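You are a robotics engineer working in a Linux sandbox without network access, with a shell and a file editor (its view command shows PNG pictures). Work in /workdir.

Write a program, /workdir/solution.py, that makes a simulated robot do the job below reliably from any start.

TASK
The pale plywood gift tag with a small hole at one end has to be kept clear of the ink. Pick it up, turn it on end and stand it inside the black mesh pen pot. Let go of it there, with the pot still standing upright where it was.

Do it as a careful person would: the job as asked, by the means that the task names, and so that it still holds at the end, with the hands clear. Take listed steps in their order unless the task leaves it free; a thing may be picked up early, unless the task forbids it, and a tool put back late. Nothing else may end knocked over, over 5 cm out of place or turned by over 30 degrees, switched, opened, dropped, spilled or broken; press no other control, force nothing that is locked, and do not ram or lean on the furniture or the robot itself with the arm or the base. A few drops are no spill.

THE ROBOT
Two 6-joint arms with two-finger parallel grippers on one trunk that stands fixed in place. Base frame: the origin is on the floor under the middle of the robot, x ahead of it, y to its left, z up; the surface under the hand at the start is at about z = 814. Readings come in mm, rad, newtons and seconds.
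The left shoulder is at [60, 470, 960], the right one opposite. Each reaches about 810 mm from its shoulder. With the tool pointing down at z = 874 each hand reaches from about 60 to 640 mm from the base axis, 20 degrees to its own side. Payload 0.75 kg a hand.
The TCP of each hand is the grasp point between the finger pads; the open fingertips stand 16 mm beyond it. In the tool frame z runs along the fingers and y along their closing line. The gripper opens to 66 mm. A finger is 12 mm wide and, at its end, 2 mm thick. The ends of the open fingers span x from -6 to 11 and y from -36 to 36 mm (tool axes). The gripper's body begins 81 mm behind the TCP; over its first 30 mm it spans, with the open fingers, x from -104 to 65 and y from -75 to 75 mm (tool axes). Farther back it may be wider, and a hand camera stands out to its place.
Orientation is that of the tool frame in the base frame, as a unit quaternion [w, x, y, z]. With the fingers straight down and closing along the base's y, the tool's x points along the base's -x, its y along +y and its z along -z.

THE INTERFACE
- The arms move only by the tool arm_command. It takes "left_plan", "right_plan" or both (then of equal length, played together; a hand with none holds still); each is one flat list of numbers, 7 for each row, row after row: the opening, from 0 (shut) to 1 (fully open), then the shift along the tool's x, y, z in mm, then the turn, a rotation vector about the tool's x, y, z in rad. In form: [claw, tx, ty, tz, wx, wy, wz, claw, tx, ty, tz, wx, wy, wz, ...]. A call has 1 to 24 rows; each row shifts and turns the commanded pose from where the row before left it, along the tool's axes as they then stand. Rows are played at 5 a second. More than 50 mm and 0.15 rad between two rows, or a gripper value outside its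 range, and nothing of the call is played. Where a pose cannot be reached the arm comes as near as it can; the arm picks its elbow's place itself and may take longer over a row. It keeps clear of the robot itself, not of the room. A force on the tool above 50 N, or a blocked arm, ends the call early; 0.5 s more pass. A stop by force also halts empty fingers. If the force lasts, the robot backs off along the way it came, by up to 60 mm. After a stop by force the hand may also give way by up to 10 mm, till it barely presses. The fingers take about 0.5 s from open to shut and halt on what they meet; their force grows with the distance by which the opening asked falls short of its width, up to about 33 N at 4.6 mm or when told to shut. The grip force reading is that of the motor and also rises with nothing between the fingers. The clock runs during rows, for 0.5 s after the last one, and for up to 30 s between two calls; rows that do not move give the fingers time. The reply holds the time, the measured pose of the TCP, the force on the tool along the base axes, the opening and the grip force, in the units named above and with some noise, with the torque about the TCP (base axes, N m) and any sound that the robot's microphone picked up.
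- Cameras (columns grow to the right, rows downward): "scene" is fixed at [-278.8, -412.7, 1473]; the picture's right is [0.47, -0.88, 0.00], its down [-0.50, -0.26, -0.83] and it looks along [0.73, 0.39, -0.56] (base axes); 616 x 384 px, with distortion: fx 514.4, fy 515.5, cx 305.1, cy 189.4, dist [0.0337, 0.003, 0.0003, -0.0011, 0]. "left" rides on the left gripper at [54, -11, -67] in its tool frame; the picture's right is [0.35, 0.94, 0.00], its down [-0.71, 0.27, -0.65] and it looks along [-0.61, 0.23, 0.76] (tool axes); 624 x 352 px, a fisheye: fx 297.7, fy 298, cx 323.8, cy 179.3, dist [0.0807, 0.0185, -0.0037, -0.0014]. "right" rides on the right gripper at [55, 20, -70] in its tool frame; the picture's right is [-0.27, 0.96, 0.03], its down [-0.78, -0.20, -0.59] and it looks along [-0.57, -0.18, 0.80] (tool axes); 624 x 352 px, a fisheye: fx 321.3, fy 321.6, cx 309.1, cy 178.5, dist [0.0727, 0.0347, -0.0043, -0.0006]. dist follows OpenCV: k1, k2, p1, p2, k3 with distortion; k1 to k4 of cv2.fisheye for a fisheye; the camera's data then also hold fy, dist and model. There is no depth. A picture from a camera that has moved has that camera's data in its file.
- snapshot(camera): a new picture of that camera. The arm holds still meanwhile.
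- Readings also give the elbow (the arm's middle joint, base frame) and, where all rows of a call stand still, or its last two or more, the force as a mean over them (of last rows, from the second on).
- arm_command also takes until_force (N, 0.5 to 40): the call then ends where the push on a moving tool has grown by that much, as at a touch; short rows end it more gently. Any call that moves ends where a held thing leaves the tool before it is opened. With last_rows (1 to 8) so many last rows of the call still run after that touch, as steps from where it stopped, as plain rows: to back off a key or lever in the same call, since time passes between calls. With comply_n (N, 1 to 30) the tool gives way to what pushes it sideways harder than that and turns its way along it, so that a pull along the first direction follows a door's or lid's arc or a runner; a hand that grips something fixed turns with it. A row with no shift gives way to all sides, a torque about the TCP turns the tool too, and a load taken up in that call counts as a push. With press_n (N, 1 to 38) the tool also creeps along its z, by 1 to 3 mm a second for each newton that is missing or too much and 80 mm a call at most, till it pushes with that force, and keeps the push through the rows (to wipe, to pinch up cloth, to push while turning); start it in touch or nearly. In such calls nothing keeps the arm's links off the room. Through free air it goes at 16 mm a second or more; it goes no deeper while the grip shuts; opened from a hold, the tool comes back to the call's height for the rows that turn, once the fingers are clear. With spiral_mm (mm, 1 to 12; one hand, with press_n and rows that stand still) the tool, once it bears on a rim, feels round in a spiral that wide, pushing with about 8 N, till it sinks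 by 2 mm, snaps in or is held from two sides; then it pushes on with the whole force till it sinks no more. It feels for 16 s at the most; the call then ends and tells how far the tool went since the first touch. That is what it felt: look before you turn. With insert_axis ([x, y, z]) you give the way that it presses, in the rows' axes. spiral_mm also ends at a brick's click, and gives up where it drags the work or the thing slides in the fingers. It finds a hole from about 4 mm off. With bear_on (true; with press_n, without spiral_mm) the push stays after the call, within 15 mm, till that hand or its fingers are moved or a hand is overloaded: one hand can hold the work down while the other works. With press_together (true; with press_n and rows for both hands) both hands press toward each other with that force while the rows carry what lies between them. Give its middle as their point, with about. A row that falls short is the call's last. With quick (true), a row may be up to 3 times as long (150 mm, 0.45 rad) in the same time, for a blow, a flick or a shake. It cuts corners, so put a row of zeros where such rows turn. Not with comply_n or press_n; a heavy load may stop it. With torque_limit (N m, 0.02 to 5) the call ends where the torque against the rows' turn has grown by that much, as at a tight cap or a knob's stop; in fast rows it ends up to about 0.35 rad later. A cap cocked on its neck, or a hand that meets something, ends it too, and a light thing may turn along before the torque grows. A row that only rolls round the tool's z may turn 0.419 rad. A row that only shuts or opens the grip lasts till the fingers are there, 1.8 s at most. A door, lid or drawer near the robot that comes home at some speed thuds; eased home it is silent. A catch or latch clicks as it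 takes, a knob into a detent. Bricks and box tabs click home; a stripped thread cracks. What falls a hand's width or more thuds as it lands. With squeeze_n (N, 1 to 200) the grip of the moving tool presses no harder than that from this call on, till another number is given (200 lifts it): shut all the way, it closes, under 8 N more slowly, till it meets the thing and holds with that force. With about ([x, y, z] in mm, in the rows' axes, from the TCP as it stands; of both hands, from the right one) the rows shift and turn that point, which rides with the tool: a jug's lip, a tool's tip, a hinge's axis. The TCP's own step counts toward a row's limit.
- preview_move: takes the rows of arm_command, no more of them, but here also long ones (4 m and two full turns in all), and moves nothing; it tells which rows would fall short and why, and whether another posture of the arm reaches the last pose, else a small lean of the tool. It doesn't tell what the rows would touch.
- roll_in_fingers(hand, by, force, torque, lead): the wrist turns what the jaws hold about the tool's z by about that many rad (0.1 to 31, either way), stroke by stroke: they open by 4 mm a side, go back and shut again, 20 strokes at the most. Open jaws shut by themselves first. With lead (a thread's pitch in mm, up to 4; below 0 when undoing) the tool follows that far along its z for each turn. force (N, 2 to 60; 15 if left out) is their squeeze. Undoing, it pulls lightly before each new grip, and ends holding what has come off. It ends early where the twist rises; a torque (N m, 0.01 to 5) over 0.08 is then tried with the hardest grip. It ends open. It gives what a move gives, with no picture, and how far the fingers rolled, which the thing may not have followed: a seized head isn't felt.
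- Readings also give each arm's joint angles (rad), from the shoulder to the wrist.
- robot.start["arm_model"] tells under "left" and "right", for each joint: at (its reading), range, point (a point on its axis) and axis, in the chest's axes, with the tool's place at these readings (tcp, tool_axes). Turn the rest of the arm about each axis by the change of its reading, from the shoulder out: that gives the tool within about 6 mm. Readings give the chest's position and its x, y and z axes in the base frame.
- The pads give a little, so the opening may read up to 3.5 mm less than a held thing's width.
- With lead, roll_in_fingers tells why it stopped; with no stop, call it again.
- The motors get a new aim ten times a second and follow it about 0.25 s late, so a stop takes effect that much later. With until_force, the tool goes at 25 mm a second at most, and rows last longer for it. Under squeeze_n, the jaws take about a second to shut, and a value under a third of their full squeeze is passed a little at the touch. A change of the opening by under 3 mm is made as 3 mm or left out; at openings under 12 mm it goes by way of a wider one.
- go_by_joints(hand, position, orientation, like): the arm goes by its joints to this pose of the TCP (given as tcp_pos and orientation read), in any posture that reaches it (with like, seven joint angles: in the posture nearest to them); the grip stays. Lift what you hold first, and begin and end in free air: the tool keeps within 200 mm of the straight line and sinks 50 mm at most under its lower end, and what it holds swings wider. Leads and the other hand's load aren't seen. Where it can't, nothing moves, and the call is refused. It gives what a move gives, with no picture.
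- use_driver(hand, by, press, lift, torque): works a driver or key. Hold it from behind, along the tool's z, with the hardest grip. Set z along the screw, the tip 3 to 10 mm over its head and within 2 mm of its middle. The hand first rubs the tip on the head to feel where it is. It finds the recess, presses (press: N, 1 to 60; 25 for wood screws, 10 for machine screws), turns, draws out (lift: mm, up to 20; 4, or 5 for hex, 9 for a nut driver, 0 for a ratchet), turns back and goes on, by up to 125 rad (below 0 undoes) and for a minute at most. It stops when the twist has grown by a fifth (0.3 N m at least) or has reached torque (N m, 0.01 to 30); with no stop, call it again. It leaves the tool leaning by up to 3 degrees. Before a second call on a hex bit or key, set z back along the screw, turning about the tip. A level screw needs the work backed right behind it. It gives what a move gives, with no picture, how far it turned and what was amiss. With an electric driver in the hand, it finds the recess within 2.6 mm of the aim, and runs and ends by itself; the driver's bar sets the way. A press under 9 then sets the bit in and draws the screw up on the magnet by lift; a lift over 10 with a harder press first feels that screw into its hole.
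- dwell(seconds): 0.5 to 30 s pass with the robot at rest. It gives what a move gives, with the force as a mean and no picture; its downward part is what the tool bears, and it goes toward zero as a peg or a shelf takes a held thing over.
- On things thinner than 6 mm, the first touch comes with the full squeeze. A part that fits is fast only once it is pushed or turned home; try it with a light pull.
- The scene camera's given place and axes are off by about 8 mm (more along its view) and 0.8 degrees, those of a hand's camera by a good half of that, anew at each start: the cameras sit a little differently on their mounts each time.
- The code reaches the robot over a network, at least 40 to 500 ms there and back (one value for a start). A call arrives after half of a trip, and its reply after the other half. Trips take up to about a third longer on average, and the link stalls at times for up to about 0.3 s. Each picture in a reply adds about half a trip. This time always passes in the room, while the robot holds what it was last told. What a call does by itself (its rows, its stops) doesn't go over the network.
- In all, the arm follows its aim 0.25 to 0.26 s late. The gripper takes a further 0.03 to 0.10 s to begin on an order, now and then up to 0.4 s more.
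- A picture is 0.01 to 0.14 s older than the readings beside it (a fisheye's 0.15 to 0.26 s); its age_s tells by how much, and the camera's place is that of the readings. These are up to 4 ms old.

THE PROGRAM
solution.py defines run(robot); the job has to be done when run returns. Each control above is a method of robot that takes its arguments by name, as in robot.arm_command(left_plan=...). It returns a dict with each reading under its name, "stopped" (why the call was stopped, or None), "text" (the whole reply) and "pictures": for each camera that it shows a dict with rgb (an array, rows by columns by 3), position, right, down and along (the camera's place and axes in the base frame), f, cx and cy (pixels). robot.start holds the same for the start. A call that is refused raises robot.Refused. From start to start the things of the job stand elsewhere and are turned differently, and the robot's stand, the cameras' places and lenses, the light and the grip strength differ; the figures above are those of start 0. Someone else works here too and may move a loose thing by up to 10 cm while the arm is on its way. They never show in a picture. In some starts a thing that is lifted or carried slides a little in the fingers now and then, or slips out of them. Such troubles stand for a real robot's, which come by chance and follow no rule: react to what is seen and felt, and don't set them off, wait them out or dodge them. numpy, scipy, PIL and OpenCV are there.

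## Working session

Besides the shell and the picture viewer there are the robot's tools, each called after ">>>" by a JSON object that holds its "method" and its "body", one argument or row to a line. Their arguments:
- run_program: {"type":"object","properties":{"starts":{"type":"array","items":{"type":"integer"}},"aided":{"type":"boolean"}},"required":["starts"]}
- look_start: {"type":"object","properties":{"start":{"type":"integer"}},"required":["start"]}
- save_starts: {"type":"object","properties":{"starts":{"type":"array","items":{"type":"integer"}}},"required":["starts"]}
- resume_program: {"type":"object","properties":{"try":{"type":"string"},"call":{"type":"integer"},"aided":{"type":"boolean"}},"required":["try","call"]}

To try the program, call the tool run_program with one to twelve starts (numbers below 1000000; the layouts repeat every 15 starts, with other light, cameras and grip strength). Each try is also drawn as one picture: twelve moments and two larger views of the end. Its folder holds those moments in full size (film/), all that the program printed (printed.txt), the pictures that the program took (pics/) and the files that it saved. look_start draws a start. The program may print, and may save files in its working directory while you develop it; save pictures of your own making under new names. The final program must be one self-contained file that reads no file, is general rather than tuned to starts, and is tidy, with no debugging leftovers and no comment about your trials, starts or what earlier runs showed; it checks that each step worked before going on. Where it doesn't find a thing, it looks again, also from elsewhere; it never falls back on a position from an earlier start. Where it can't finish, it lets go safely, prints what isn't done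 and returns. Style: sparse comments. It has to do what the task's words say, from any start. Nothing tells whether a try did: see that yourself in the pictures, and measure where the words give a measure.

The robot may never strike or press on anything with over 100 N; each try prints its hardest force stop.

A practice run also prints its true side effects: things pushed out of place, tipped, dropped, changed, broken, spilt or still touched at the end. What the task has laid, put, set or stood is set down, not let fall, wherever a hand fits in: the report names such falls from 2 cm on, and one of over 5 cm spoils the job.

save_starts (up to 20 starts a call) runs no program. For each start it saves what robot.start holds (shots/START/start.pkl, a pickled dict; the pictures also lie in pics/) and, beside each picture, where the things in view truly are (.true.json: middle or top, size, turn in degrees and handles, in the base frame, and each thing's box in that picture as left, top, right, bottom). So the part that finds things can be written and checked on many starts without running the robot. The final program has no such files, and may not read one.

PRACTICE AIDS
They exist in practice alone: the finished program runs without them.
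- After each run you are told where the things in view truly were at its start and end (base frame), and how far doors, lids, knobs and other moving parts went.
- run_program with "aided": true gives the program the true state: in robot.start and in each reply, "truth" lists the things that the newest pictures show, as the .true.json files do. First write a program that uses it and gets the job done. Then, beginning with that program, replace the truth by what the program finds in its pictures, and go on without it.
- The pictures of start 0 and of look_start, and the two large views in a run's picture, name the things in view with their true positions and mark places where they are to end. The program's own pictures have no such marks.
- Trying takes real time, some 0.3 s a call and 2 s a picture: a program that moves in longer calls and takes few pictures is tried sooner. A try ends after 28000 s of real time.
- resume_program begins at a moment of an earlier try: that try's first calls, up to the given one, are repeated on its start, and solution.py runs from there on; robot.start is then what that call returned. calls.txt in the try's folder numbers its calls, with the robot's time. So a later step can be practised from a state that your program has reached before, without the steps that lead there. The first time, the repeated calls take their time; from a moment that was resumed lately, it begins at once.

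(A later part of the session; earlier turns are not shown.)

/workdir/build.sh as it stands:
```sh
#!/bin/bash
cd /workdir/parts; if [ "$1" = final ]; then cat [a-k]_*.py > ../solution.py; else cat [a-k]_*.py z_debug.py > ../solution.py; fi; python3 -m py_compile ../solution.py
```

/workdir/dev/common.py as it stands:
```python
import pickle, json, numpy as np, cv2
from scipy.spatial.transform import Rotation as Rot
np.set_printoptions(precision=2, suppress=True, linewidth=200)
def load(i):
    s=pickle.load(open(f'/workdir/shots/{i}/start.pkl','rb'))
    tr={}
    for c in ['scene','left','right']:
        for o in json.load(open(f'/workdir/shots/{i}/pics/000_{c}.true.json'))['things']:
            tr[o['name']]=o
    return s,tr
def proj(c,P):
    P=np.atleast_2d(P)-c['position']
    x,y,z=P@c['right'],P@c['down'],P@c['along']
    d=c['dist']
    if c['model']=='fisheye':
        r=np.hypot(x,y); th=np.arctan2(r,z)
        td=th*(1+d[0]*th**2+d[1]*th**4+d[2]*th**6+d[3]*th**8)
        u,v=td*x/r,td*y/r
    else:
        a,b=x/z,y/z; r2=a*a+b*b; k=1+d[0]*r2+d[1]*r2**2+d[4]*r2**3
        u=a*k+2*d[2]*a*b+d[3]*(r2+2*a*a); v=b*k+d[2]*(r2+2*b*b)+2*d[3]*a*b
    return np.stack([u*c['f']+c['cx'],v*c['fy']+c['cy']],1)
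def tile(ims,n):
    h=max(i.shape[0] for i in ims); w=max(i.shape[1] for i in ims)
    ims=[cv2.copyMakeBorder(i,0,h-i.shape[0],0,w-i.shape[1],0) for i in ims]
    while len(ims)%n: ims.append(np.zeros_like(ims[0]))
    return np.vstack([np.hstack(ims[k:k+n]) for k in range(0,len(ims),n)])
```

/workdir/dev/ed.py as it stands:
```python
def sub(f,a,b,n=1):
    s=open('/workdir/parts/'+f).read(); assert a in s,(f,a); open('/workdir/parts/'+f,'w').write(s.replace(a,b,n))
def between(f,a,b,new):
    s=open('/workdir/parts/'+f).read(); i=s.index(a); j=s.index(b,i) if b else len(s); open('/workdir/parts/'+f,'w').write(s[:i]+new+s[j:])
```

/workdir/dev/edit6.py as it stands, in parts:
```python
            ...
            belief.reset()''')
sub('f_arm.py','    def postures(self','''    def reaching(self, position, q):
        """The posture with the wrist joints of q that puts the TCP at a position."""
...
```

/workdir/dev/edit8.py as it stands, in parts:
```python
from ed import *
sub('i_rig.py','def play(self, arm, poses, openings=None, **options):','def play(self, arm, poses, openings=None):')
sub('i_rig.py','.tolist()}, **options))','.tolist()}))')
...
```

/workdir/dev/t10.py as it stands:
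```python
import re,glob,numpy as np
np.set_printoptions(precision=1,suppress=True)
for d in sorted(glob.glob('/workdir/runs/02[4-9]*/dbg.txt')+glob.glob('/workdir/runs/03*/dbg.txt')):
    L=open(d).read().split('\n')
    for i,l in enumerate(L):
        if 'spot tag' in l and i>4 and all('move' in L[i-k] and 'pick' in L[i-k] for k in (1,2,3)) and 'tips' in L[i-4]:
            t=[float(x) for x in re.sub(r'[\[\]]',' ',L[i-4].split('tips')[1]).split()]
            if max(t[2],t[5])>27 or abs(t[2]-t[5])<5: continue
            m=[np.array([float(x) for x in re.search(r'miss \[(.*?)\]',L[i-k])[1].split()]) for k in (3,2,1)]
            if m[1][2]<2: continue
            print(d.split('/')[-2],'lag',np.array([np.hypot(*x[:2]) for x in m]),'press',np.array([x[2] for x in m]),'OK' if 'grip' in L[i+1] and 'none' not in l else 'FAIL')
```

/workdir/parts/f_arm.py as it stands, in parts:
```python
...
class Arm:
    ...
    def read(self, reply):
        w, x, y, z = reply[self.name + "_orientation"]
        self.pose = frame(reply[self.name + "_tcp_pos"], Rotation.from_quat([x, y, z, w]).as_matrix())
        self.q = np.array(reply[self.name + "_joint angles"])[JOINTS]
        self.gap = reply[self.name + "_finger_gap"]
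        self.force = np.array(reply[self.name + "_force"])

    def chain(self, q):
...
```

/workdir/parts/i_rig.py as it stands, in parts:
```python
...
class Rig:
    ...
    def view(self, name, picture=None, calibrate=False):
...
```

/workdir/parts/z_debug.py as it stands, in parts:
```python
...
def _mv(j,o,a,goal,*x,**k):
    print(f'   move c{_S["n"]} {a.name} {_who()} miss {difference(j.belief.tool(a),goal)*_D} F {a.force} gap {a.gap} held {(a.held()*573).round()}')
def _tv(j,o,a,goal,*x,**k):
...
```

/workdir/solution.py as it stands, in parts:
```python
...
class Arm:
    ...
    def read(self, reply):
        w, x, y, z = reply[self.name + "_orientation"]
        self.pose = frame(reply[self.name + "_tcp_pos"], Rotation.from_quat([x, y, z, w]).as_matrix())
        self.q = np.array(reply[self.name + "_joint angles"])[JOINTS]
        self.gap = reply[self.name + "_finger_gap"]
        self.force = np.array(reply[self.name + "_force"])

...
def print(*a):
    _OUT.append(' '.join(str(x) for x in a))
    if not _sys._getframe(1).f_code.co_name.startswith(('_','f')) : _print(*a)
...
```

>>> {"method": "run_program", "body": {
  "starts": [148,149,150,151,152,153,154,155,156,157,158,159]
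}}

```text
start 148: the program ran to its end; ended at 145 s after 60 calls; force stops 0; side effects: none; picture: runs/029_start148/film.png
truly, at the start (base frame, mm): plywood gift tag middle [437.0, 23.0, 711.0], turned -109.0 degrees; pen pot middle [358.0, -213.0, 755.0], turned 15.0 degrees; wooden heart stamp middle [458.0, 156.0, 720.0], turned -71.0 degrees; long acrylic block middle [579.0, -364.0, 721.0], turned -87.0 degrees; poppy field cling stamp middle [579.0, -364.0, 711.0], turned 93.0 degrees
truly, at the end (base frame, mm): plywood gift tag middle [359.0, -213.0, 755.0], turned -50.0 degrees; pen pot middle [358.0, -213.0, 755.0], turned 15.0 degrees; stamp cleaner spray trigger middle [503.0, -638.0, 877.0], turned to -0.0 degrees (shut 0.0, open 20.0)
truly, parts that move: stamp cleaner spray trigger turns from 0 (shut) to 20 (open) degrees: -0 at the start, -0 to -0 on the way, -0 at the end; poppy stamp case lid turns from 0 (shut) to 184 (open) degrees: -0 at the start, -0 to -0 on the way, -0 at the end; plate of the stamping platform turns from 0 (shut) to 108 (open) degrees: -0.2 at the start, -0.2 to -0.2 on the way, -0.2 at the end
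The tag stands in the pen pot.

start 149: the program ran to its end; ended at 151 s after 56 calls; force stops 0; side effects: none; picture: runs/029_start149/film.png
truly, at the start (base frame, mm): plywood gift tag middle [285.0, 94.0, 738.0], turned 3.0 degrees; pen pot middle [340.0, -126.0, 783.0], turned -152.0 degrees; wooden heart stamp middle [448.0, 139.0, 747.0], turned -142.0 degrees; long acrylic block middle [580.0, -357.0, 748.0], turned -117.0 degrees; poppy field cling stamp middle [580.0, -357.0, 738.0], turned 63.0 degrees
truly, at the end (base frame, mm): plywood gift tag middle [341.0, -120.0, 783.0], turned -39.0 degrees; pen pot middle [340.0, -126.0, 783.0], turned -152.0 degrees; stamp cleaner spray trigger middle [458.0, -662.0, 909.0], turned to -0.0 degrees (shut 0.0, open 20.0); long acrylic block middle [580.0, -357.0, 748.0], turned -117.0 degrees; poppy field cling stamp middle [580.0, -357.0, 738.0], turned 63.0 degrees; stamp cleaner spray middle [484.0, -677.0, 844.0], turned -30.0 degrees
truly, parts that move: stamp cleaner spray trigger turns from 0 (shut) to 20 (open) degrees: -0 at the start, -0 to -0 on the way, -0 at the end; poppy stamp case lid turns from 0 (shut) to 184 (open) degrees: -0 at the start, -0 to -0 on the way, -0 at the end; plate of the stamping platform turns from 0 (shut) to 108 (open) degrees: -0.2 at the start, -0.2 to -0.2 on the way, -0.2 at the end
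The tag stands in the pen pot.

start 150: the program ran to its end; ended at 252 s after 98 calls; force stops 0; side effects: none; picture: runs/029_start150/film.png
truly, at the start (base frame, mm): plywood gift tag middle [395.0, -38.0, 817.0], turned -155.0 degrees; pen pot middle [272.0, -187.0, 867.0], turned -6.0 degrees
truly, at the end (base frame, mm): plywood gift tag middle [271.0, -184.0, 867.0], turned 143.0 degrees; pen pot middle [273.0, -185.0, 867.0], turned -6.0 degrees; long acrylic block middle [590.0, -361.0, 827.0], turned -85.0 degrees; wooden heart stamp middle [434.0, 182.0, 827.0], turned -89.0 degrees; poppy field cling stamp middle [590.0, -362.0, 816.0], turned 95.0 degrees; stamp cleaner spray trigger middle [566.0, -707.0, 1007.0], turned to -0.0 degrees (shut 0.0, open 20.0); stamp scrub pad middle [561.0, -553.0, 822.0], turned -81.0 degrees; wheat ear cling stamp middle [688.0, 297.0, 822.0], turned 10.0 degrees
truly, parts that move: stamp cleaner spray trigger turns from 0 (shut) to 20 (open) degrees: -0 at the start, -0 to -0 on the way, -0 at the end; poppy stamp case lid turns from 0 (shut) to 184 (open) degrees: -0 at the start, -0 to -0 on the way, -0 at the end; plate of the stamping platform turns from 0 (shut) to 108 (open) degrees: -0.2 at the start, -0.2 to -0.2 on the way, -0.2 at the end
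The tag stands in the pen pot.

start 151: the program ran to its end; ended at 138 s after 59 calls; force stops 0; side effects: none; picture: runs/029_start151/film.png
truly, at the start (base frame, mm): plywood gift tag middle [400.0, 29.0, 787.0], turned -22.0 degrees; pen pot middle [471.0, -103.0, 835.0], turned 29.0 degrees; wooden heart stamp middle [386.0, 162.0, 796.0], turned -64.0 degrees
truly, at the end (base frame, mm): plywood gift tag middle [466.0, -93.0, 834.0], turned 131.0 degrees; pen pot middle [473.0, -101.0, 835.0], turned 29.0 degrees; wooden heart stamp middle [386.0, 162.0, 796.0], turned -64.0 degrees; long acrylic block middle [650.0, -405.0, 797.0], turned -32.0 degrees; poppy field cling stamp middle [650.0, -405.0, 786.0], turned 148.0 degrees
truly, parts that move: plate of the stamping platform turns from 0 (shut) to 108 (open) degrees: -0.2 at the start, -0.2 to -0.2 on the way, -0.2 at the end; poppy stamp case lid turns from 0 (shut) to 184 (open) degrees: -0 at the start, -0 to -0 on the way, -0 at the end
The tag stands in the pen pot.

start 152: the program ran to its end; ended at 138 s after 61 calls; force stops 0; side effects: none; picture: runs/029_start152/film.png
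truly, at the start (base frame, mm): plywood gift tag middle [434.0, 93.0, 797.0], turned 31.0 degrees; pen pot middle [501.0, -51.0, 846.0], turned -116.0 degrees; wooden heart stamp middle [386.0, 268.0, 807.0], turned -96.0 degrees
truly, at the end (base frame, mm): plywood gift tag middle [507.0, -50.0, 846.0], turned 134.0 degrees; pen pot middle [501.0, -51.0, 846.0], turned -116.0 degrees; wooden heart stamp middle [386.0, 268.0, 807.0], turned -96.0 degrees; stamp cleaner spray trigger middle [660.0, -638.0, 983.0], turned to -0.0 degrees (shut 0.0, open 20.0); long acrylic block middle [638.0, -309.0, 807.0], turned -64.0 degrees; poppy field cling stamp middle [638.0, -310.0, 797.0], turned 116.0 degrees
truly, parts that move: stamp cleaner spray trigger turns from 0 (shut) to 20 (open) degrees: -0 at the start, -0 to -0 on the way, -0 at the end; poppy stamp case lid turns from 0 (shut) to 184 (open) degrees: -0 at the start, -0 to -0 on the way, -0 at the end; plate of the stamping platform turns from 0 (shut) to 108 (open) degrees: -0.2 at the start, -0.2 to -0.2 on the way, -0.2 at the end
The tag stands in the pen pot.

start 153: the program ran to its end; ended at 134 s after 56 calls; force stops 0; side effects: none; picture: runs/029_start153/film.png
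truly, at the start (base frame, mm): plywood gift tag middle [330.0, 117.0, 710.0], turned -176.0 degrees; pen pot middle [386.0, -14.0, 753.0], turned -101.0 degrees; wooden heart stamp middle [380.0, 256.0, 719.0], turned -65.0 degrees
truly, at the end (base frame, mm): plywood gift tag middle [391.0, -13.0, 753.0], turned 144.0 degrees; pen pot middle [386.0, -14.0, 753.0], turned -101.0 degrees; stamp cleaner spray trigger middle [503.0, -617.0, 874.0], turned to -0.0 degrees (shut 0.0, open 20.0); wooden heart stamp middle [380.0, 256.0, 719.0], turned -65.0 degrees; stamp scrub pad middle [467.0, -471.0, 715.0], turned -53.0 degrees; long acrylic block middle [504.0, -310.0, 719.0], turned -57.0 degrees
truly, parts that move: stamp cleaner spray trigger turns from 0 (shut) to 20 (open) degrees: -0 at the start, -0 to -0 on the way, -0 at the end; poppy stamp case lid turns from 0 (shut) to 184 (open) degrees: -0 at the start, -0 to -0 on the way, -0 at the end; plate of the stamping platform turns from 0 (shut) to 108 (open) degrees: -0.2 at the start, -0.2 to -0.2 on the way, -0.2 at the end
The tag stands in the pen pot.

start 154: the program ran to its end; ended at 154 s after 55 calls; force stops 0; side effects: none; picture: runs/029_start154/film.png
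truly, at the start (base frame, mm): plywood gift tag middle [323.0, 75.0, 714.0], turned -17.0 degrees; pen pot middle [345.0, -32.0, 758.0], turned -131.0 degrees; wooden heart stamp middle [351.0, 223.0, 723.0], turned -126.0 degrees
truly, at the end (base frame, mm): plywood gift tag middle [347.0, -28.0, 758.0], turned -34.0 degrees; pen pot middle [345.0, -32.0, 758.0], turned -131.0 degrees; stamp cleaner spray trigger middle [532.0, -463.0, 879.0], turned to -0.0 degrees (shut 0.0, open 20.0); stamp cleaner spray middle [547.0, -488.0, 816.0], turned -59.0 degrees; wooden heart stamp middle [351.0, 223.0, 723.0], turned -126.0 degrees
truly, parts that move: stamp cleaner spray trigger turns from 0 (shut) to 20 (open) degrees: -0 at the start, -0 to -0 on the way, -0 at the end; poppy stamp case lid turns from 0 (shut) to 184 (open) degrees: -0 at the start, -0 to -0 on the way, -0 at the end
The tag stands in the pen pot.

start 155: the program ran to its end; ended at 142 s after 57 calls; force stops 0; side effects: none; picture: runs/029_start155/film.png
truly, at the start (base frame, mm): plywood gift tag middle [428.0, 41.0, 726.0], turned 156.0 degrees; pen pot middle [434.0, -177.0, 771.0], turned -48.0 degrees; wooden heart stamp middle [509.0, 198.0, 735.0], turned -59.0 degrees
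truly, at the end (base frame, mm): plywood gift tag middle [436.0, -175.0, 771.0], turned 128.0 degrees; pen pot middle [434.0, -177.0, 771.0], turned -48.0 degrees; stamp cleaner spray trigger middle [464.0, -574.0, 896.0], turned to -0.0 degrees (shut 0.0, open 20.0); stamp cleaner spray middle [486.0, -593.0, 831.0], turned -41.0 degrees; long acrylic block middle [546.0, -297.0, 736.0], turned -59.0 degrees
truly, parts that move: stamp cleaner spray trigger turns from 0 (shut) to 20 (open) degrees: -0 at the start, -0 to -0 on the way, -0 at the end; poppy stamp case lid turns from 0 (shut) to 184 (open) degrees: -0 at the start, -0 to -0 on the way, -0 at the end
The tag stands in the pen pot.

start 156: the program ran to its end; ended at 131 s after 56 calls; force stops 0; side effects: none; picture: runs/029_start156/film.png
truly, at the start (base frame, mm): plywood gift tag middle [433.0, -16.0, 719.0], turned 89.0 degrees; pen pot middle [348.0, -126.0, 763.0], turned -121.0 degrees; wooden heart stamp middle [448.0, 150.0, 727.0], turned -132.0 degrees
truly, at the end (base frame, mm): plywood gift tag middle [349.0, -125.0, 763.0], turned -39.0 degrees; pen pot middle [348.0, -126.0, 763.0], turned -121.0 degrees; stamp cleaner spray trigger middle [556.0, -653.0, 888.0], turned to -0.0 degrees (shut 0.0, open 20.0); long acrylic block middle [535.0, -332.0, 728.0], turned -53.0 degrees; poppy field cling stamp middle [535.0, -332.0, 718.0], turned 127.0 degrees
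truly, parts that move: stamp cleaner spray trigger turns from 0 (shut) to 20 (open) degrees: -0 at the start, -0 to -0 on the way, -0 at the end; poppy stamp case lid turns from 0 (shut) to 184 (open) degrees: -0 at the start, -0 to -0 on the way, -0 at the end; plate of the stamping platform turns from 0 (shut) to 108 (open) degrees: -0.2 at the start, -0.2 to -0.2 on the way, -0.2 at the end
The tag stands in the pen pot.

start 157: the program ran to its end; ended at 133 s after 55 calls; force stops 0; side effects: none; picture: runs/029_start157/film.png
truly, at the start (base frame, mm): plywood gift tag middle [382.0, 143.0, 733.0], turned 138.0 degrees; pen pot middle [323.0, -37.0, 778.0], turned 132.0 degrees; wooden heart stamp middle [386.0, 273.0, 742.0], turned -109.0 degrees
truly, at the end (base frame, mm): plywood gift tag middle [328.0, -37.0, 778.0], turned -32.0 degrees; pen pot middle [324.0, -36.0, 778.0], turned 132.0 degrees; stamp cleaner spray trigger middle [458.0, -581.0, 903.0], turned to -0.0 degrees (shut 0.0, open 20.0); stamp cleaner spray middle [476.0, -604.0, 839.0], turned -53.0 degrees; wooden heart stamp middle [386.0, 273.0, 742.0], turned -109.0 degrees; long acrylic block middle [519.0, -307.0, 743.0], turned -48.0 degrees; poppy field cling stamp middle [519.0, -308.0, 733.0], turned 132.0 degrees; stamp scrub pad middle [529.0, -477.0, 739.0], turned -101.0 degrees
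truly, parts that move: stamp cleaner spray trigger turns from 0 (shut) to 20 (open) degrees: -0 at the start, -0 to -0 on the way, -0 at the end; poppy stamp case lid turns from 0 (shut) to 184 (open) degrees: -0 at the start, -0 to -0 on the way, -0 at the end; plate of the stamping platform turns from 0 (shut) to 108 (open) degrees: -0.2 at the start, -0.2 to -0.2 on the way, -0.2 at the end
The tag stands in the pen pot.

start 158: the program ran to its end; ended at 123 s after 57 calls; force stops 0; side effects: none; picture: runs/029_start158/film.png
truly, at the start (base frame, mm): plywood gift tag middle [456.0, 142.0, 727.0], turned -48.0 degrees; pen pot middle [419.0, -1.0, 771.0], turned -121.0 degrees; wooden heart stamp middle [385.0, 278.0, 736.0], turned -67.0 degrees
truly, at the end (base frame, mm): plywood gift tag middle [412.0, 5.0, 770.0], turned 142.0 degrees; pen pot middle [419.0, -1.0, 771.0], turned -121.0 degrees; stamp cleaner spray trigger middle [587.0, -565.0, 896.0], turned to -0.0 degrees (shut 0.0, open 20.0); wooden heart stamp middle [385.0, 278.0, 736.0], turned -67.0 degrees; stamp scrub pad middle [566.0, -444.0, 732.0], turned -100.0 degrees; stamp cleaner spray middle [615.0, -573.0, 831.0], turned -16.0 degrees; long acrylic block middle [555.0, -266.0, 736.0], turned -32.0 degrees
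truly, parts that move: stamp cleaner spray trigger turns from 0 (shut) to 20 (open) degrees: -0 at the start, -0 to -0 on the way, -0 at the end; poppy stamp case lid turns from 0 (shut) to 184 (open) degrees: -0 at the start, -0 to -0 on the way, -0 at the end
The tag stands in the pen pot.

start 159: the program ran to its end; ended at 136 s after 62 calls; force stops 0; side effects: none; picture: runs/029_start159/film.png
truly, at the start (base frame, mm): plywood gift tag middle [503.0, 22.0, 805.0], turned -92.0 degrees; pen pot middle [392.0, -103.0, 855.0], turned 179.0 degrees; wooden heart stamp middle [440.0, 206.0, 815.0], turned -30.0 degrees
truly, at the end (base frame, mm): plywood gift tag middle [392.0, -100.0, 855.0], turned 137.0 degrees; pen pot middle [392.0, -103.0, 855.0], turned 179.0 degrees; wooden heart stamp middle [440.0, 206.0, 815.0], turned -30.0 degrees; stamp cleaner spray trigger middle [637.0, -721.0, 992.0], turned to -0.0 degrees (shut 0.0, open 20.0)
truly, parts that move: stamp cleaner spray trigger turns from 0 (shut) to 20 (open) degrees: -0 at the start, -0 to -0 on the way, -0 at the end; poppy stamp case lid turns from 0 (shut) to 184 (open) degrees: -0 at the start, -0 to -0 on the way, -0 at the end
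The tag stands in the pen pot.
```

```bash
cd /workdir/runs && grep -E 'PLAN|STROKE|no plan|Setback|STOP|grip' 029_start150/dbg.txt | cut -c1-200; echo; grep -nE 'insert|TRUE|held|spot pot|PALE' 029_start151/dbg.txt | grep -v -E 'pick|survey|find' | cut -c1-210 | tail -22; python3 ../dev/t10.py | grep ^029
```

```text
STROKE right [-19.7  42.7  -0. ] 36 (array([False, False, False, False]),)
PLAN 15 right lean 12 along 0 room 35 end -1 tilt 12 at [ 16. 130. 154.] pinch 50 crowd (array([False, False, False, False]),) offs [-0.7  0.  -0.   1.4  1.7 -1.8 -0.4 -0.1  0.3  0.8 -0.1  5.3]
grip c30 right to 3.0: 2.4 force 0.0
grip c38 right to 66.0: 66.0 force 0.1
PLAN 2 left lean 6 along 0 room 42 end 1 tilt 24 at [ 30. -36. 154.] pinch 0 crowd (array([False, False, False, False]),) offs [-0.8  0.1 -0.1  1.6  1.7 -2.1 -0.4 -0.1  0.2  0.8 -0.1  5.4]
grip c62 left to 0.0: 63.0 force 32.4
grip c72 right to 0.0: 3.9 force 32.7
grip c74 left to 66.0: 66.0 force 0.0
grip c89 right to 10.0: 9.6 force 0.0
grip c93 right to 66.0: 66.0 force 0.1

44:   travel c42 t92.9 left attempt/insert miss [-0.3 -0.2 -0.1  0.  -0.3 -0.1] gap 65.9 held [ -1. -18.  -8.  -1.   1.   2.]
45:   travel c43 t96.5 right attempt/insert miss [ 0.  -0.1  0.9 -0.2 -0.5  0.3] gap 2.9 held [ -2.  -0. -16.   2.   7.  -3.]
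46:   move c44 right attempt/insert miss [ 0.6  0.1 -0.1 -0.   0.2  0.2] F [23.2 20.4  6.8] gap 2.9 held [ -1. -25.  -6.   1.   1.  -0.]
47:   travel c45 t102.4 left watch_pot/look_at miss [-0.1  0.8  0.5 -0.   0.1  0.1] gap 65.9 held [ 3. -0. -3. -1. -4. -1.]
48:[13] c46 spot pot left [472.4 -99.7 883.1] sc 1.035 
49:[13] c46 held left r12 d [-2.6  0.4  2.3 -0.3  0.   2.5] 
50:   move c47 right attempt/insert miss [-0.5  1.2  3.5  0.2 -0.1  0.1] F [20.9 18.5  6.2] gap 2.9 held [ -2. -24.  -0.  -3.  -3.   2.]
51:[14] c48 spot pot left [471.7 -98.9 884.2] sc 1.035 
52:[14] c48 held left r12 d [ 0.3 -0.7 -0.7  0.8 -0.3  0.3] 
53:   move c49 right attempt/insert miss [ 0.3 -0.1 -3.5 -0.3  0.1 -0. ] F [3.8 2.2 6.1] gap 2.9 held [ 1. -4.  0. -2. -3.  2.]
54:   move c50 right attempt/insert miss [ 2.7  2.6  5.5  0.6 -0.6 -0.1] F [10.9  8.7 14.5] gap 2.9 held [ 1.  2.  7.  1. -3. -1.]
56:   move c52 right attempt/insert miss [-0.1 -0.8 -2.2 -0.3  0.   0.2] F [-0.6 -1.9 -8.7] gap 9.9 held [  1. -25. -14.   1.   4.   1.]
57:   travel c53 t122.3 right attempt/insert miss [-0.1 -1.  -0.   0.1 -0.1 -0.1] gap 9.9 held [ -0. -14.  -3.  -1.   5.   2.]
58:   travel c53 t122.3 right attempt/tag_in_pot miss [-0.1 -1.  -0.   0.1 -0.1 -0.1] gap 9.9 held [ -0. -14.  -3.  -1.   5.   2.]
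59:[15] c54 spot pot left [472.6 -98.  883.7] sc 1.036 
60:PALE 0.00
62:   travel c56 t130.2 left attempt/tag_in_pot miss [ 0.2 -1.1 -0.4 -0.2 -0.2  0. ] gap 65.9 held [ -1. -16.  -9.  -2.   1.   1.]
63:   travel c57 t133.7 right tag_in_pot/look_at miss [ 0.1  1.2 -0.1 -0.1  0.1  0.3] gap 65.9 held [  1.  -2. -12.   0.   4.  -1.]
64:[16] c58 spot pot right [475.6 -98.1 884.5] sc 1.037 
65:PALE 0.59
67:   travel c58 t133.7 left withdraw miss [-0.1 -1.1 -0.4 -0.2 -0.2  0.1] gap 65.9 held [ -1. -16.  -9.  -2.   1.   1.]
68:   travel c59 t137.9 right withdraw miss [-0.1 -0.8 -0.2 -0.1 -0.2 -0. ] gap 65.9 held [ -0. -18.   1.  -2.   0.   2.]
029_start150 lag [0.9 1.2 1.6] press [3.6 3.4 6.2] OK
029_start151 lag [1.5 6.4 6.2] press [2.8 2.6 5.9] OK
029_start152 lag [1.4 1.3 0.9] press [3.4 2.9 6.5] OK
029_start159 lag [0.4 6.1 5.8] press [4.2 2.3 6.8] OK
```

View /workdir/runs/029_start151/film.png

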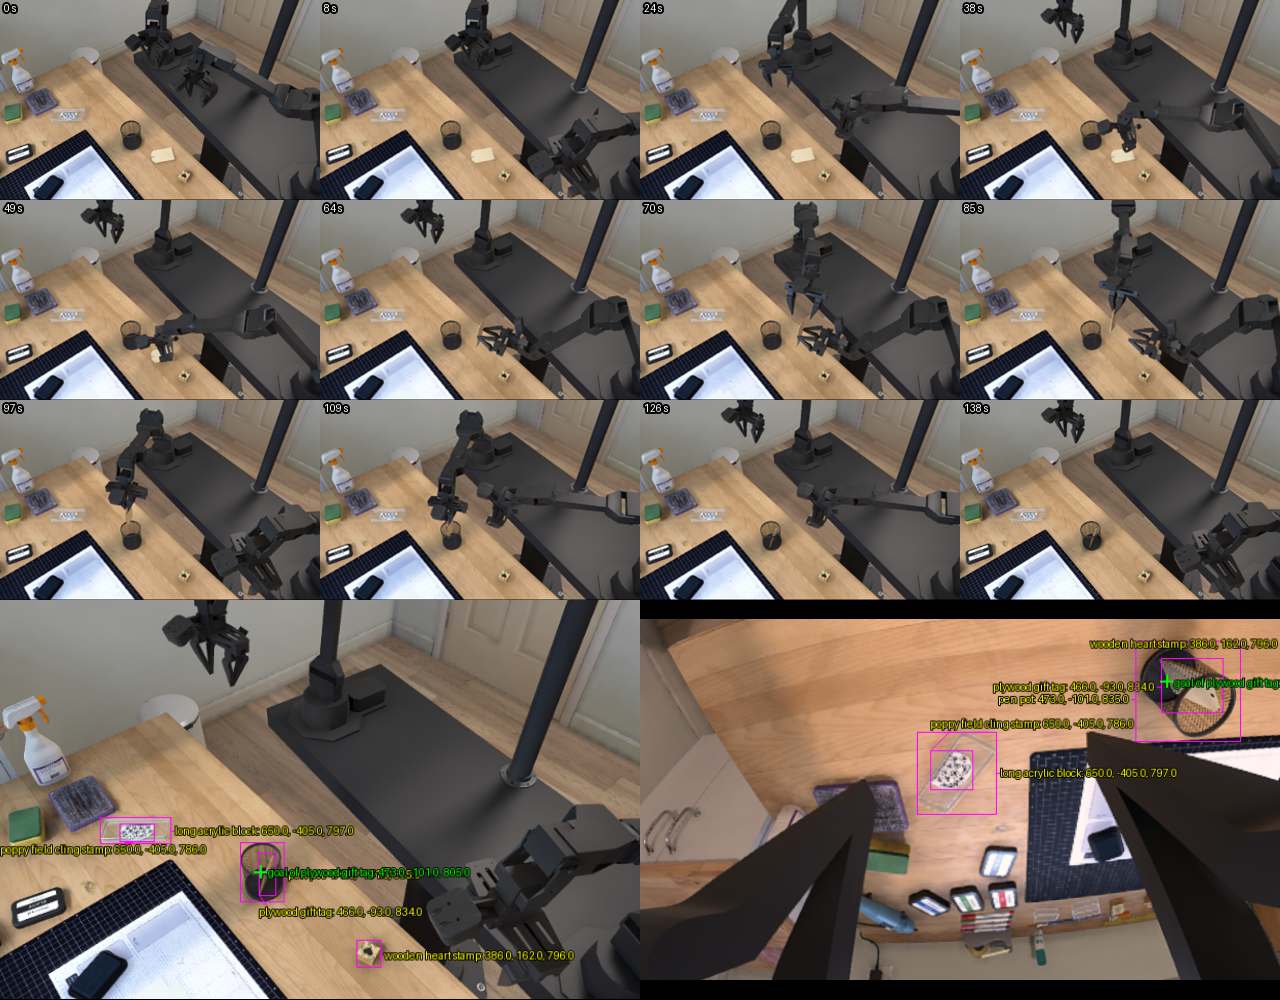

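```bash
cd /workdir/dev && export OMP_NUM_THREADS=1 && python3 sheet.py 1.5 29:151 15,16 && cat ../parts/e_pot.py | sed -n '/def pale_share/,$p'; grep -H PALE ../runs/029*/dbg.txt | sed 's/.*start//'
```

```text
def pale_share(view, pot, scale):
    """The share of the pot's black floor, as seen through its mouth, that something pale covers."""
    eye, depth = apply(inverse(pot), view.pose[:3, 3]) / scale, POT_HEIGHT - POT_FLOOR
    floor = grid(span(32, 1), span(32, 1), [-depth])
    mouth = floor + (eye - floor) * depth / (eye[2] + depth)
    open_to_view = np.maximum(norm(floor[:, :2], axis=1), norm(mouth[:, :2], axis=1)) < 32
    pixels = view.project(apply(pot, floor[open_to_view] * scale))
    red = smooth(view.rgb[..., 0])
    shades = sample(red, pixels)[view.shows(pixels)]
    wire = np.median(sample(red, view.project(apply(pot, RING * (POT_RADIUS + POT_BORE) / 2 * scale))))
    desk = np.median(sample(red, view.project(apply(pot, (RING * 2 * POT_RADIUS - POT_HEIGHT * UP) * scale))))
    return np.mean(shades > wire + 0.25 * (desk - wire)) if len(shades) > 200 else 0.0


def search_pot(view, desk, scale, zooms):
    """Look for the pot standing anywhere on the desk."""
    light = np.log(smooth(view.rgb[..., :2].mean(2), 1.0) + 10)
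    eye, ring = view.pose[:3, 3], RING[::3]
    places = grid(*(np.arange(low, high, 4.0) for low, high in DESK.T), [desk])
    pixels = view.project(places)
    places = places[view.shows(pixels) & (lookup(light, pixels) < lookup(cv2.dilate(light, np.ones((99, 99))), pixels) - 0.3)]
    if not len(places):
        return None

    def shades(size, radius, height):
        return lookup(light, view.project(places[:, None] + (ring * radius + height * UP) * size))

    scores = []
    for size in scale * np.asarray(zooms):
        wire = shades(size, POT_RADIUS - 1.5, POT_HEIGHT - POT_RIM / 2)
        beside = np.minimum(*(shades(size, POT_RADIUS + k, POT_HEIGHT - POT_RIM / 2) for k in (-10, 6)))
        foot = shades(size, POT_RADIUS + 10, POT_FLOOR) - np.maximum(*(shades(size, r, POT_FLOOR) for r in (15, 33)))
        scores.append(2 * np.clip(beside - wire, -0.1, 0.25).mean(1) + np.clip(foot, -0.3, 0.5).mean(1))
    scores, found = np.array(scores), []
    for _ in range(5):
        k, i = np.unravel_index(scores.argmax(), scores.shape)
        scores[:, norm(places - places[i], axis=1) < 10] = -np.inf
        fit = track_pot(view, eye + (places[i] - eye) / zooms[k] + POT_HEIGHT * scale * UP, scale, 12)
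        if fit and fit.agrees.sum() > 0.64 * fit.visible.sum():
            found.append(fit)
    return max(found, key=lambda fit: fit.agrees.sum(), default=None)


148/dbg.txt:PALE 0.00
148/dbg.txt:PALE 0.15
149/dbg.txt:PALE 1.00
150/dbg.txt:PALE 0.00
150/dbg.txt:PALE 0.18
151/dbg.txt:PALE 0.00
151/dbg.txt:PALE 0.59
152/dbg.txt:PALE 0.00
152/dbg.txt:PALE 0.19
153/dbg.txt:PALE 0.72
154/dbg.txt:PALE 0.80
155/dbg.txt:PALE 0.00
155/dbg.txt:PALE 0.15
156/dbg.txt:PALE 1.00
157/dbg.txt:PALE 0.81
158/dbg.txt:PALE 0.59
159/dbg.txt:PALE 0.00
159/dbg.txt:PALE 0.16
```

View /workdir/pics/sheet.png

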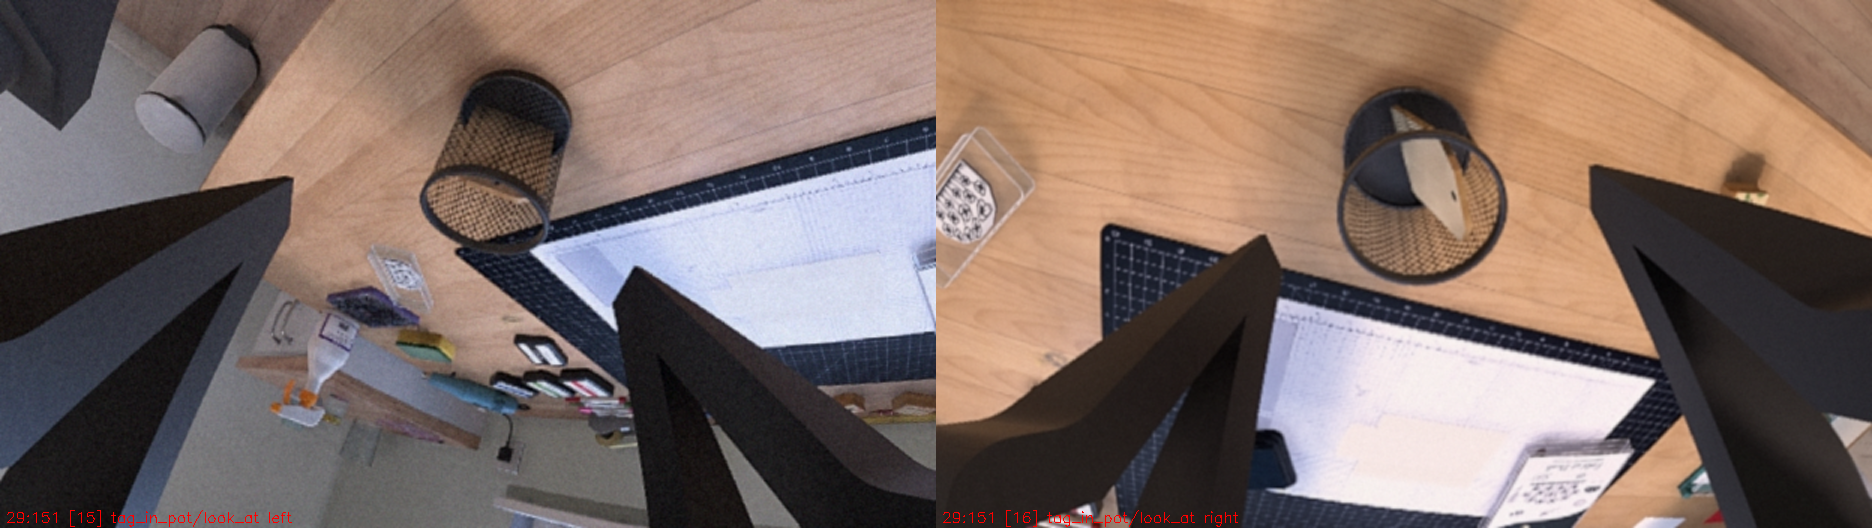

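```bash
cd /workdir && ./build.sh final && wc solution.py && grep -nE 'open\(|pickle|truth|debug|_OUT|_LOG|imwrite|\.save|np\.load|start [0-9]|trial|TODO' solution.py; grep -n 'print(' solution.py; grep -n '#' solution.py; python3 - <<'EOF'
import ast,re,collections
s=open('solution.py').read(); t=ast.parse(s)
words=collections.Counter(re.findall(r'[A-Za-z_]\w*',s))
names=set()
for n in ast.walk(t):
    if isinstance(n,(ast.FunctionDef,ast.ClassDef)): names.add(n.name)
    elif isinstance(n,ast.Name) and isinstance(n.ctx,ast.Store): names.add(n.id)
    elif isinstance(n,ast.alias): names.add(n.asname or n.name)
    elif isinstance(n,ast.arg): names.add(n.arg)
print('once',[n for n in names if words[n]<2])
st={n.attr for n in ast.walk(t) if isinstance(n,ast.Attribute) and isinstance(n.ctx,ast.Store)}
ld={n.attr for n in ast.walk(t) if isinstance(n,ast.Attribute) and isinstance(n.ctx,ast.Load)}
print('attrs never read',st-ld)
EOF
grep -n 'self.view(\|def view' solution.py; cat parts/c_fingers.py parts/g_belief.py
```

```text
 1433  8591 70224 solution.py
1419:                print(f"The {arm.name} hand couldn't be withdrawn: {trouble}")
1427:            print("The tag stands in the pen pot.")
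1430:            print("Setback:", trouble)
1432:        print("Not done: the tag isn't known to stand in the pen pot.")
23:TIP = np.array([4.1, 0.0, 16.0])  # middle of the fingertips, tool frame
24:DESK = np.array([[170.0, -480.0], [800.0, 520.0]])  # corners of the area that is searched
201:# Outline of one open finger as its hand camera sees it, tool frame.
241:# The tag at scale 1: x runs toward the hole, z stands out of the face that is seen.
403:# The pot at scale 1; its frame sits in the middle of the rim's top.
499:        self.load = None  # pose of the held tag, tool frame
501:        # Friction: the lead of each joint's command when it last moved, the way it went, and its dead band.
599:    PLACE = {"tag": slice(24, 28), "pot": slice(28, 32)}  # x, y, height over the desk, yaw
668:            # Once it has moved, the tag may lie aslant on the edge of something.
691:# Rail, camera, bracket and wrist of a hand, tool frame; the robot's own deck, base frame.
708:HEADROOMS = (22.0, 4.0)  # kept free under a hand's body for low things on the desk; the second only where nothing else reaches
709:EASY_REACH = 410.0  # distance ahead of the robot at which both arms work well
710:DRAW_BACK = 45.0  # how far the first hand backs away from the tag it has passed on
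745:        self.free_spot = None  # where the tag was first seen: clear desk
796:        if arm.load is not None:  # a carried tag keeps low and near the straight line, over clear desk and away from the ink
958:                options.append((total + 30, tag[:3, 3] + 18 * way, length * way))  # drawn by its face, which may skid
1112:    tag_confirmed = pot_confirmed = False  # lost from a close view, then found again at the same place
1234:            tilted = frame(pivot - axes @ pivot + 3.5 * UP, axes) @ plan.grasp  # pressed only lightly, so that it slides
once ['run']
attrs never read {'force'}
985:    def view(self, name, picture=None, calibrate=False):
1144:        return self.view(arm.name, calibrate=True)
1164:        view = self.view("scene")
1186:        self.check_unmoved(self.spot("tag", self.view("scene")), expected)
1248:        tag = self.spot("tag", self.view(arm.name), search=False)
1306:        goal = self.held_tag(self.view(giver.name), giver) @ plan.upright @ plan.pinch
1309:        self.settle(taker, self.held_tag(self.view(giver.name), giver) @ plan.upright @ plan.pinch)
1313:        tag = self.held_tag(self.view(giver.name), giver)
1318:        self.held_tag(self.view(giver.name), taker)
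1356:                view = self.view(eye.name) if stage else self.watch_pot(eye, above)
# Outline of one open finger as its hand camera sees it, tool frame.
FINGER = np.array([[15.13, 47.83, -14], [9.02, 35.15, 15.91], [9.02, 33, 15.91], [-0.73, 33, 16], [-17.13, 37.46, -30]])


def calibrate_mount(view):
    """Camera pose in the tool frame, from the outline of the open fingers, and the share of it that agrees."""
    points, tangents = [], []
    for side in (-1, 1):
        corners = FINGER * [1, side, 1]
        for i, share in ((0, np.linspace(0, 0.92, 14)), (2, np.linspace(0.2, 0.8, 10)), (3, np.linspace(0.06, 1, 16))):
            edge = corners[i + 1] - corners[i]
            points += list(corners[i] + share[:, None] * edge)
            tangents += [-side * unit(edge)] * len(share)
    points, tangents = np.array(points), np.array(tangents)
    grey = smooth(view.rgb.mean(2))
    light = np.log(grey + 10)
    normals = view.edge_normals(points, tangents)[1]
    shifts = grid(*[span(16.5, 1.5)] * 3)
    pixels = view.project(points - shifts[:, None])
    score = np.clip(sample(light, pixels + 4 * normals) - sample(light, pixels - 4 * normals), -0.2, 0.5).mean(1)
    fits = []
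    for _ in range(4):
        shift = shifts[score.argmax()]
        score[norm(shifts - shift, axis=1) < 3.5] = -1
        fits.append(fit_outline(view, grey, frame(-shift), points, tangents, [10] * 3 + [0.001] * 3, 15))
    best = max(fits, key=lambda fit: fit.agrees.sum())
    return inverse(best.pose) @ view.pose, best.agrees.mean()


def finger_mask(view, gap):
    """The pixels that the hand's own fingers cover; the view is in the tool frame."""
    mask = np.zeros(view.rgb.shape[:2], np.uint8)
    corners = np.vstack([[[21, 62, -42]], FINGER, [[-27, 40, -58], [18, 42, -62], [24, 62, -62]]])
    corners = corners - [0, (FULL_GAP - gap) / 2, 0]
    rim = np.concatenate([np.linspace(a, b, 8) for a, b in zip(corners, np.roll(corners, -1, 0))])
    for side in (-1, 1):
        cv2.fillPoly(mask, [np.round(view.project(rim * [1, side, 1])).astype(np.int32)], 1)
    return cv2.dilate(mask, np.ones((7, 7), np.uint8))


class Belief:
    """Kalman filter over the desk's height, the two things, and the errors of arms and cameras."""

    OFFSETS = {"left": slice(0, 6), "right": slice(6, 12)}
    CAMERA = {"left": slice(12, 15), "right": slice(15, 18), "scene": slice(18, 24)}
    PLACE = {"tag": slice(24, 28), "pot": slice(28, 32)}  # x, y, height over the desk, yaw
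    SCALE = {"tag": 32, "pot": 33}
    DESK = 34
    LOOSE = np.array([300, 300, 1.5, 3.0])

    def __init__(self, arms, scene):
        self.arms, self.scene = arms, scene
        self.reset()

    def reset(self):
        self.x = np.r_[np.zeros(32), 1.0, 1.0, 765.0]
        joints = np.radians([1.0, 0.6, 0.7, 2.5, 2.0, 2.0])
        spread = np.r_[joints, joints, [0.005] * 6, [7] * 3, [0.009] * 3, self.LOOSE, self.LOOSE, 0.07, 0.07, 50]
        self.covariance = np.diag(spread**2)
        self.known, self.aslant = set(), False

    @property
    def desk(self):
        return self.x[self.DESK]

    def spread(self, index):
        return np.sqrt(self.covariance[index, index])

    def scale(self, thing):
        return self.x[self.SCALE[thing]]

    def offsets(self, arm):
        return self.x[self.OFFSETS[arm.name]]

    def joints(self, arm):
        return arm.q + self.offsets(arm)

    def tool(self, arm):
        return arm.chain(self.joints(arm))[0]

    def camera(self, name, x=None):
        x = self.x if x is None else x
        if name == "scene":
            return nudged(self.scene, x[self.CAMERA[name]])
        arm = self.arms[name]
        return arm.chain(arm.q + x[self.OFFSETS[name]])[0] @ frame(axes=turn(x[self.CAMERA[name]])) @ arm.mount

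    def pose(self, thing, x=None):
        x = self.x if x is None else x
        place = x[self.PLACE[thing]]
        top = x[self.DESK] + x[self.SCALE[thing]] * (TAG_THICKNESS if thing == "tag" else POT_HEIGHT)
        return frame(place[:3] + top * UP, turn(place[3] * UP))

    def update(self, thing, view, fit):
        """Take in a fit, as the same place or as a new one; False if it is neither."""
        scale = self.scale(thing)
        lever = np.eye(6)
        lever[:3, 3:] = np.cross(np.eye(3), fit.pose[:3, 3] - view.pose[:3, 3]).T
        noise = 4 * fit.covariance + lever @ np.diag([0.9] * 3 + [0.004] * 3) ** 2 @ lever.T
        sight = 0.005 * (fit.pose[:3, 3] - view.pose[:3, 3])
        noise[:3, :3] += np.outer(sight, sight)
        size = 6 if thing == "tag" else 3

        def misfit(x):
            seen = inverse(self.camera(view.name, x)) @ self.pose(thing, x)
            seen[:3, 3] *= scale / x[self.SCALE[thing]]
            return weight @ difference(view.pose @ seen, fit.pose)[:size]

        for moved in (False, True) if thing in self.known else (True,):
            x, covariance, place = self.x.copy(), self.covariance.copy(), self.PLACE[thing]
            if moved:
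                x[place] = *fit.pose[:2, 3], 0, np.arctan2(fit.pose[1, 0], fit.pose[0, 0])
                covariance[place, :] = covariance[:, place] = 0
                covariance[place, place] = np.diag(self.LOOSE**2)
            # Once it has moved, the tag may lie aslant on the edge of something.
            aslant = self.aslant or (moved and thing == "tag" and thing in self.known)
            weight = inverse(np.linalg.cholesky((noise + aslant * np.diag([0, 0, 2, 0.04, 0.04, 0]) ** 2)[:size, :size]))
            root = np.linalg.cholesky(covariance)
            solved = least_squares(lambda u: np.r_[u, misfit(x + root @ u)], np.zeros(len(x)), method="lm", xtol=1e-3)
            if 2 * solved.cost < (40 if moved else 22):
                self.x, self.aslant = x + root @ solved.x, aslant
                self.covariance = root @ inverse(solved.jac.T @ solved.jac) @ root.T
                self.known.add(thing)
                view.pose = self.camera(view.name)
                return True
        return False
```

```bash
cd /workdir/dev && cat > edit15.py <<'EOF'
from ed import *
sub('f_arm.py','''        self.force = np.array(reply[self.name + "_force"])
''','')
sub('z_debug.py','F {a.force} ','F {np.array(_S["r"][a.name+"_force"])} ')
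sub('i_rig.py','''    def view(self, name, picture=None, calibrate=False):
        picture = picture or self.robot''','''    def view(self, name, calibrate=False):
        picture = self.robot''')
EOF
python3 edit15.py && cd /workdir && ./build.sh final && grep -nE '\.force|picture=' solution.py; tail -16 solution.py; md5sum solution.py; ls runs | tail -1
```

```text
            except (Setback, self.robot.Refused) as trouble:
                print(f"The {arm.name} hand couldn't be withdrawn: {trouble}")


def run(robot):
    job = Job(robot)
    for _ in range(ATTEMPTS):
        try:
            job.attempt()
            print("The tag stands in the pen pot.")
            break
        except (Setback, robot.Refused) as trouble:
            print("Setback:", trouble)
    else:
        print("Not done: the tag isn't known to stand in the pen pot.")
    job.withdraw()
4a60adb724b20b232327339bb2ffd140  solution.py
029_start159
```

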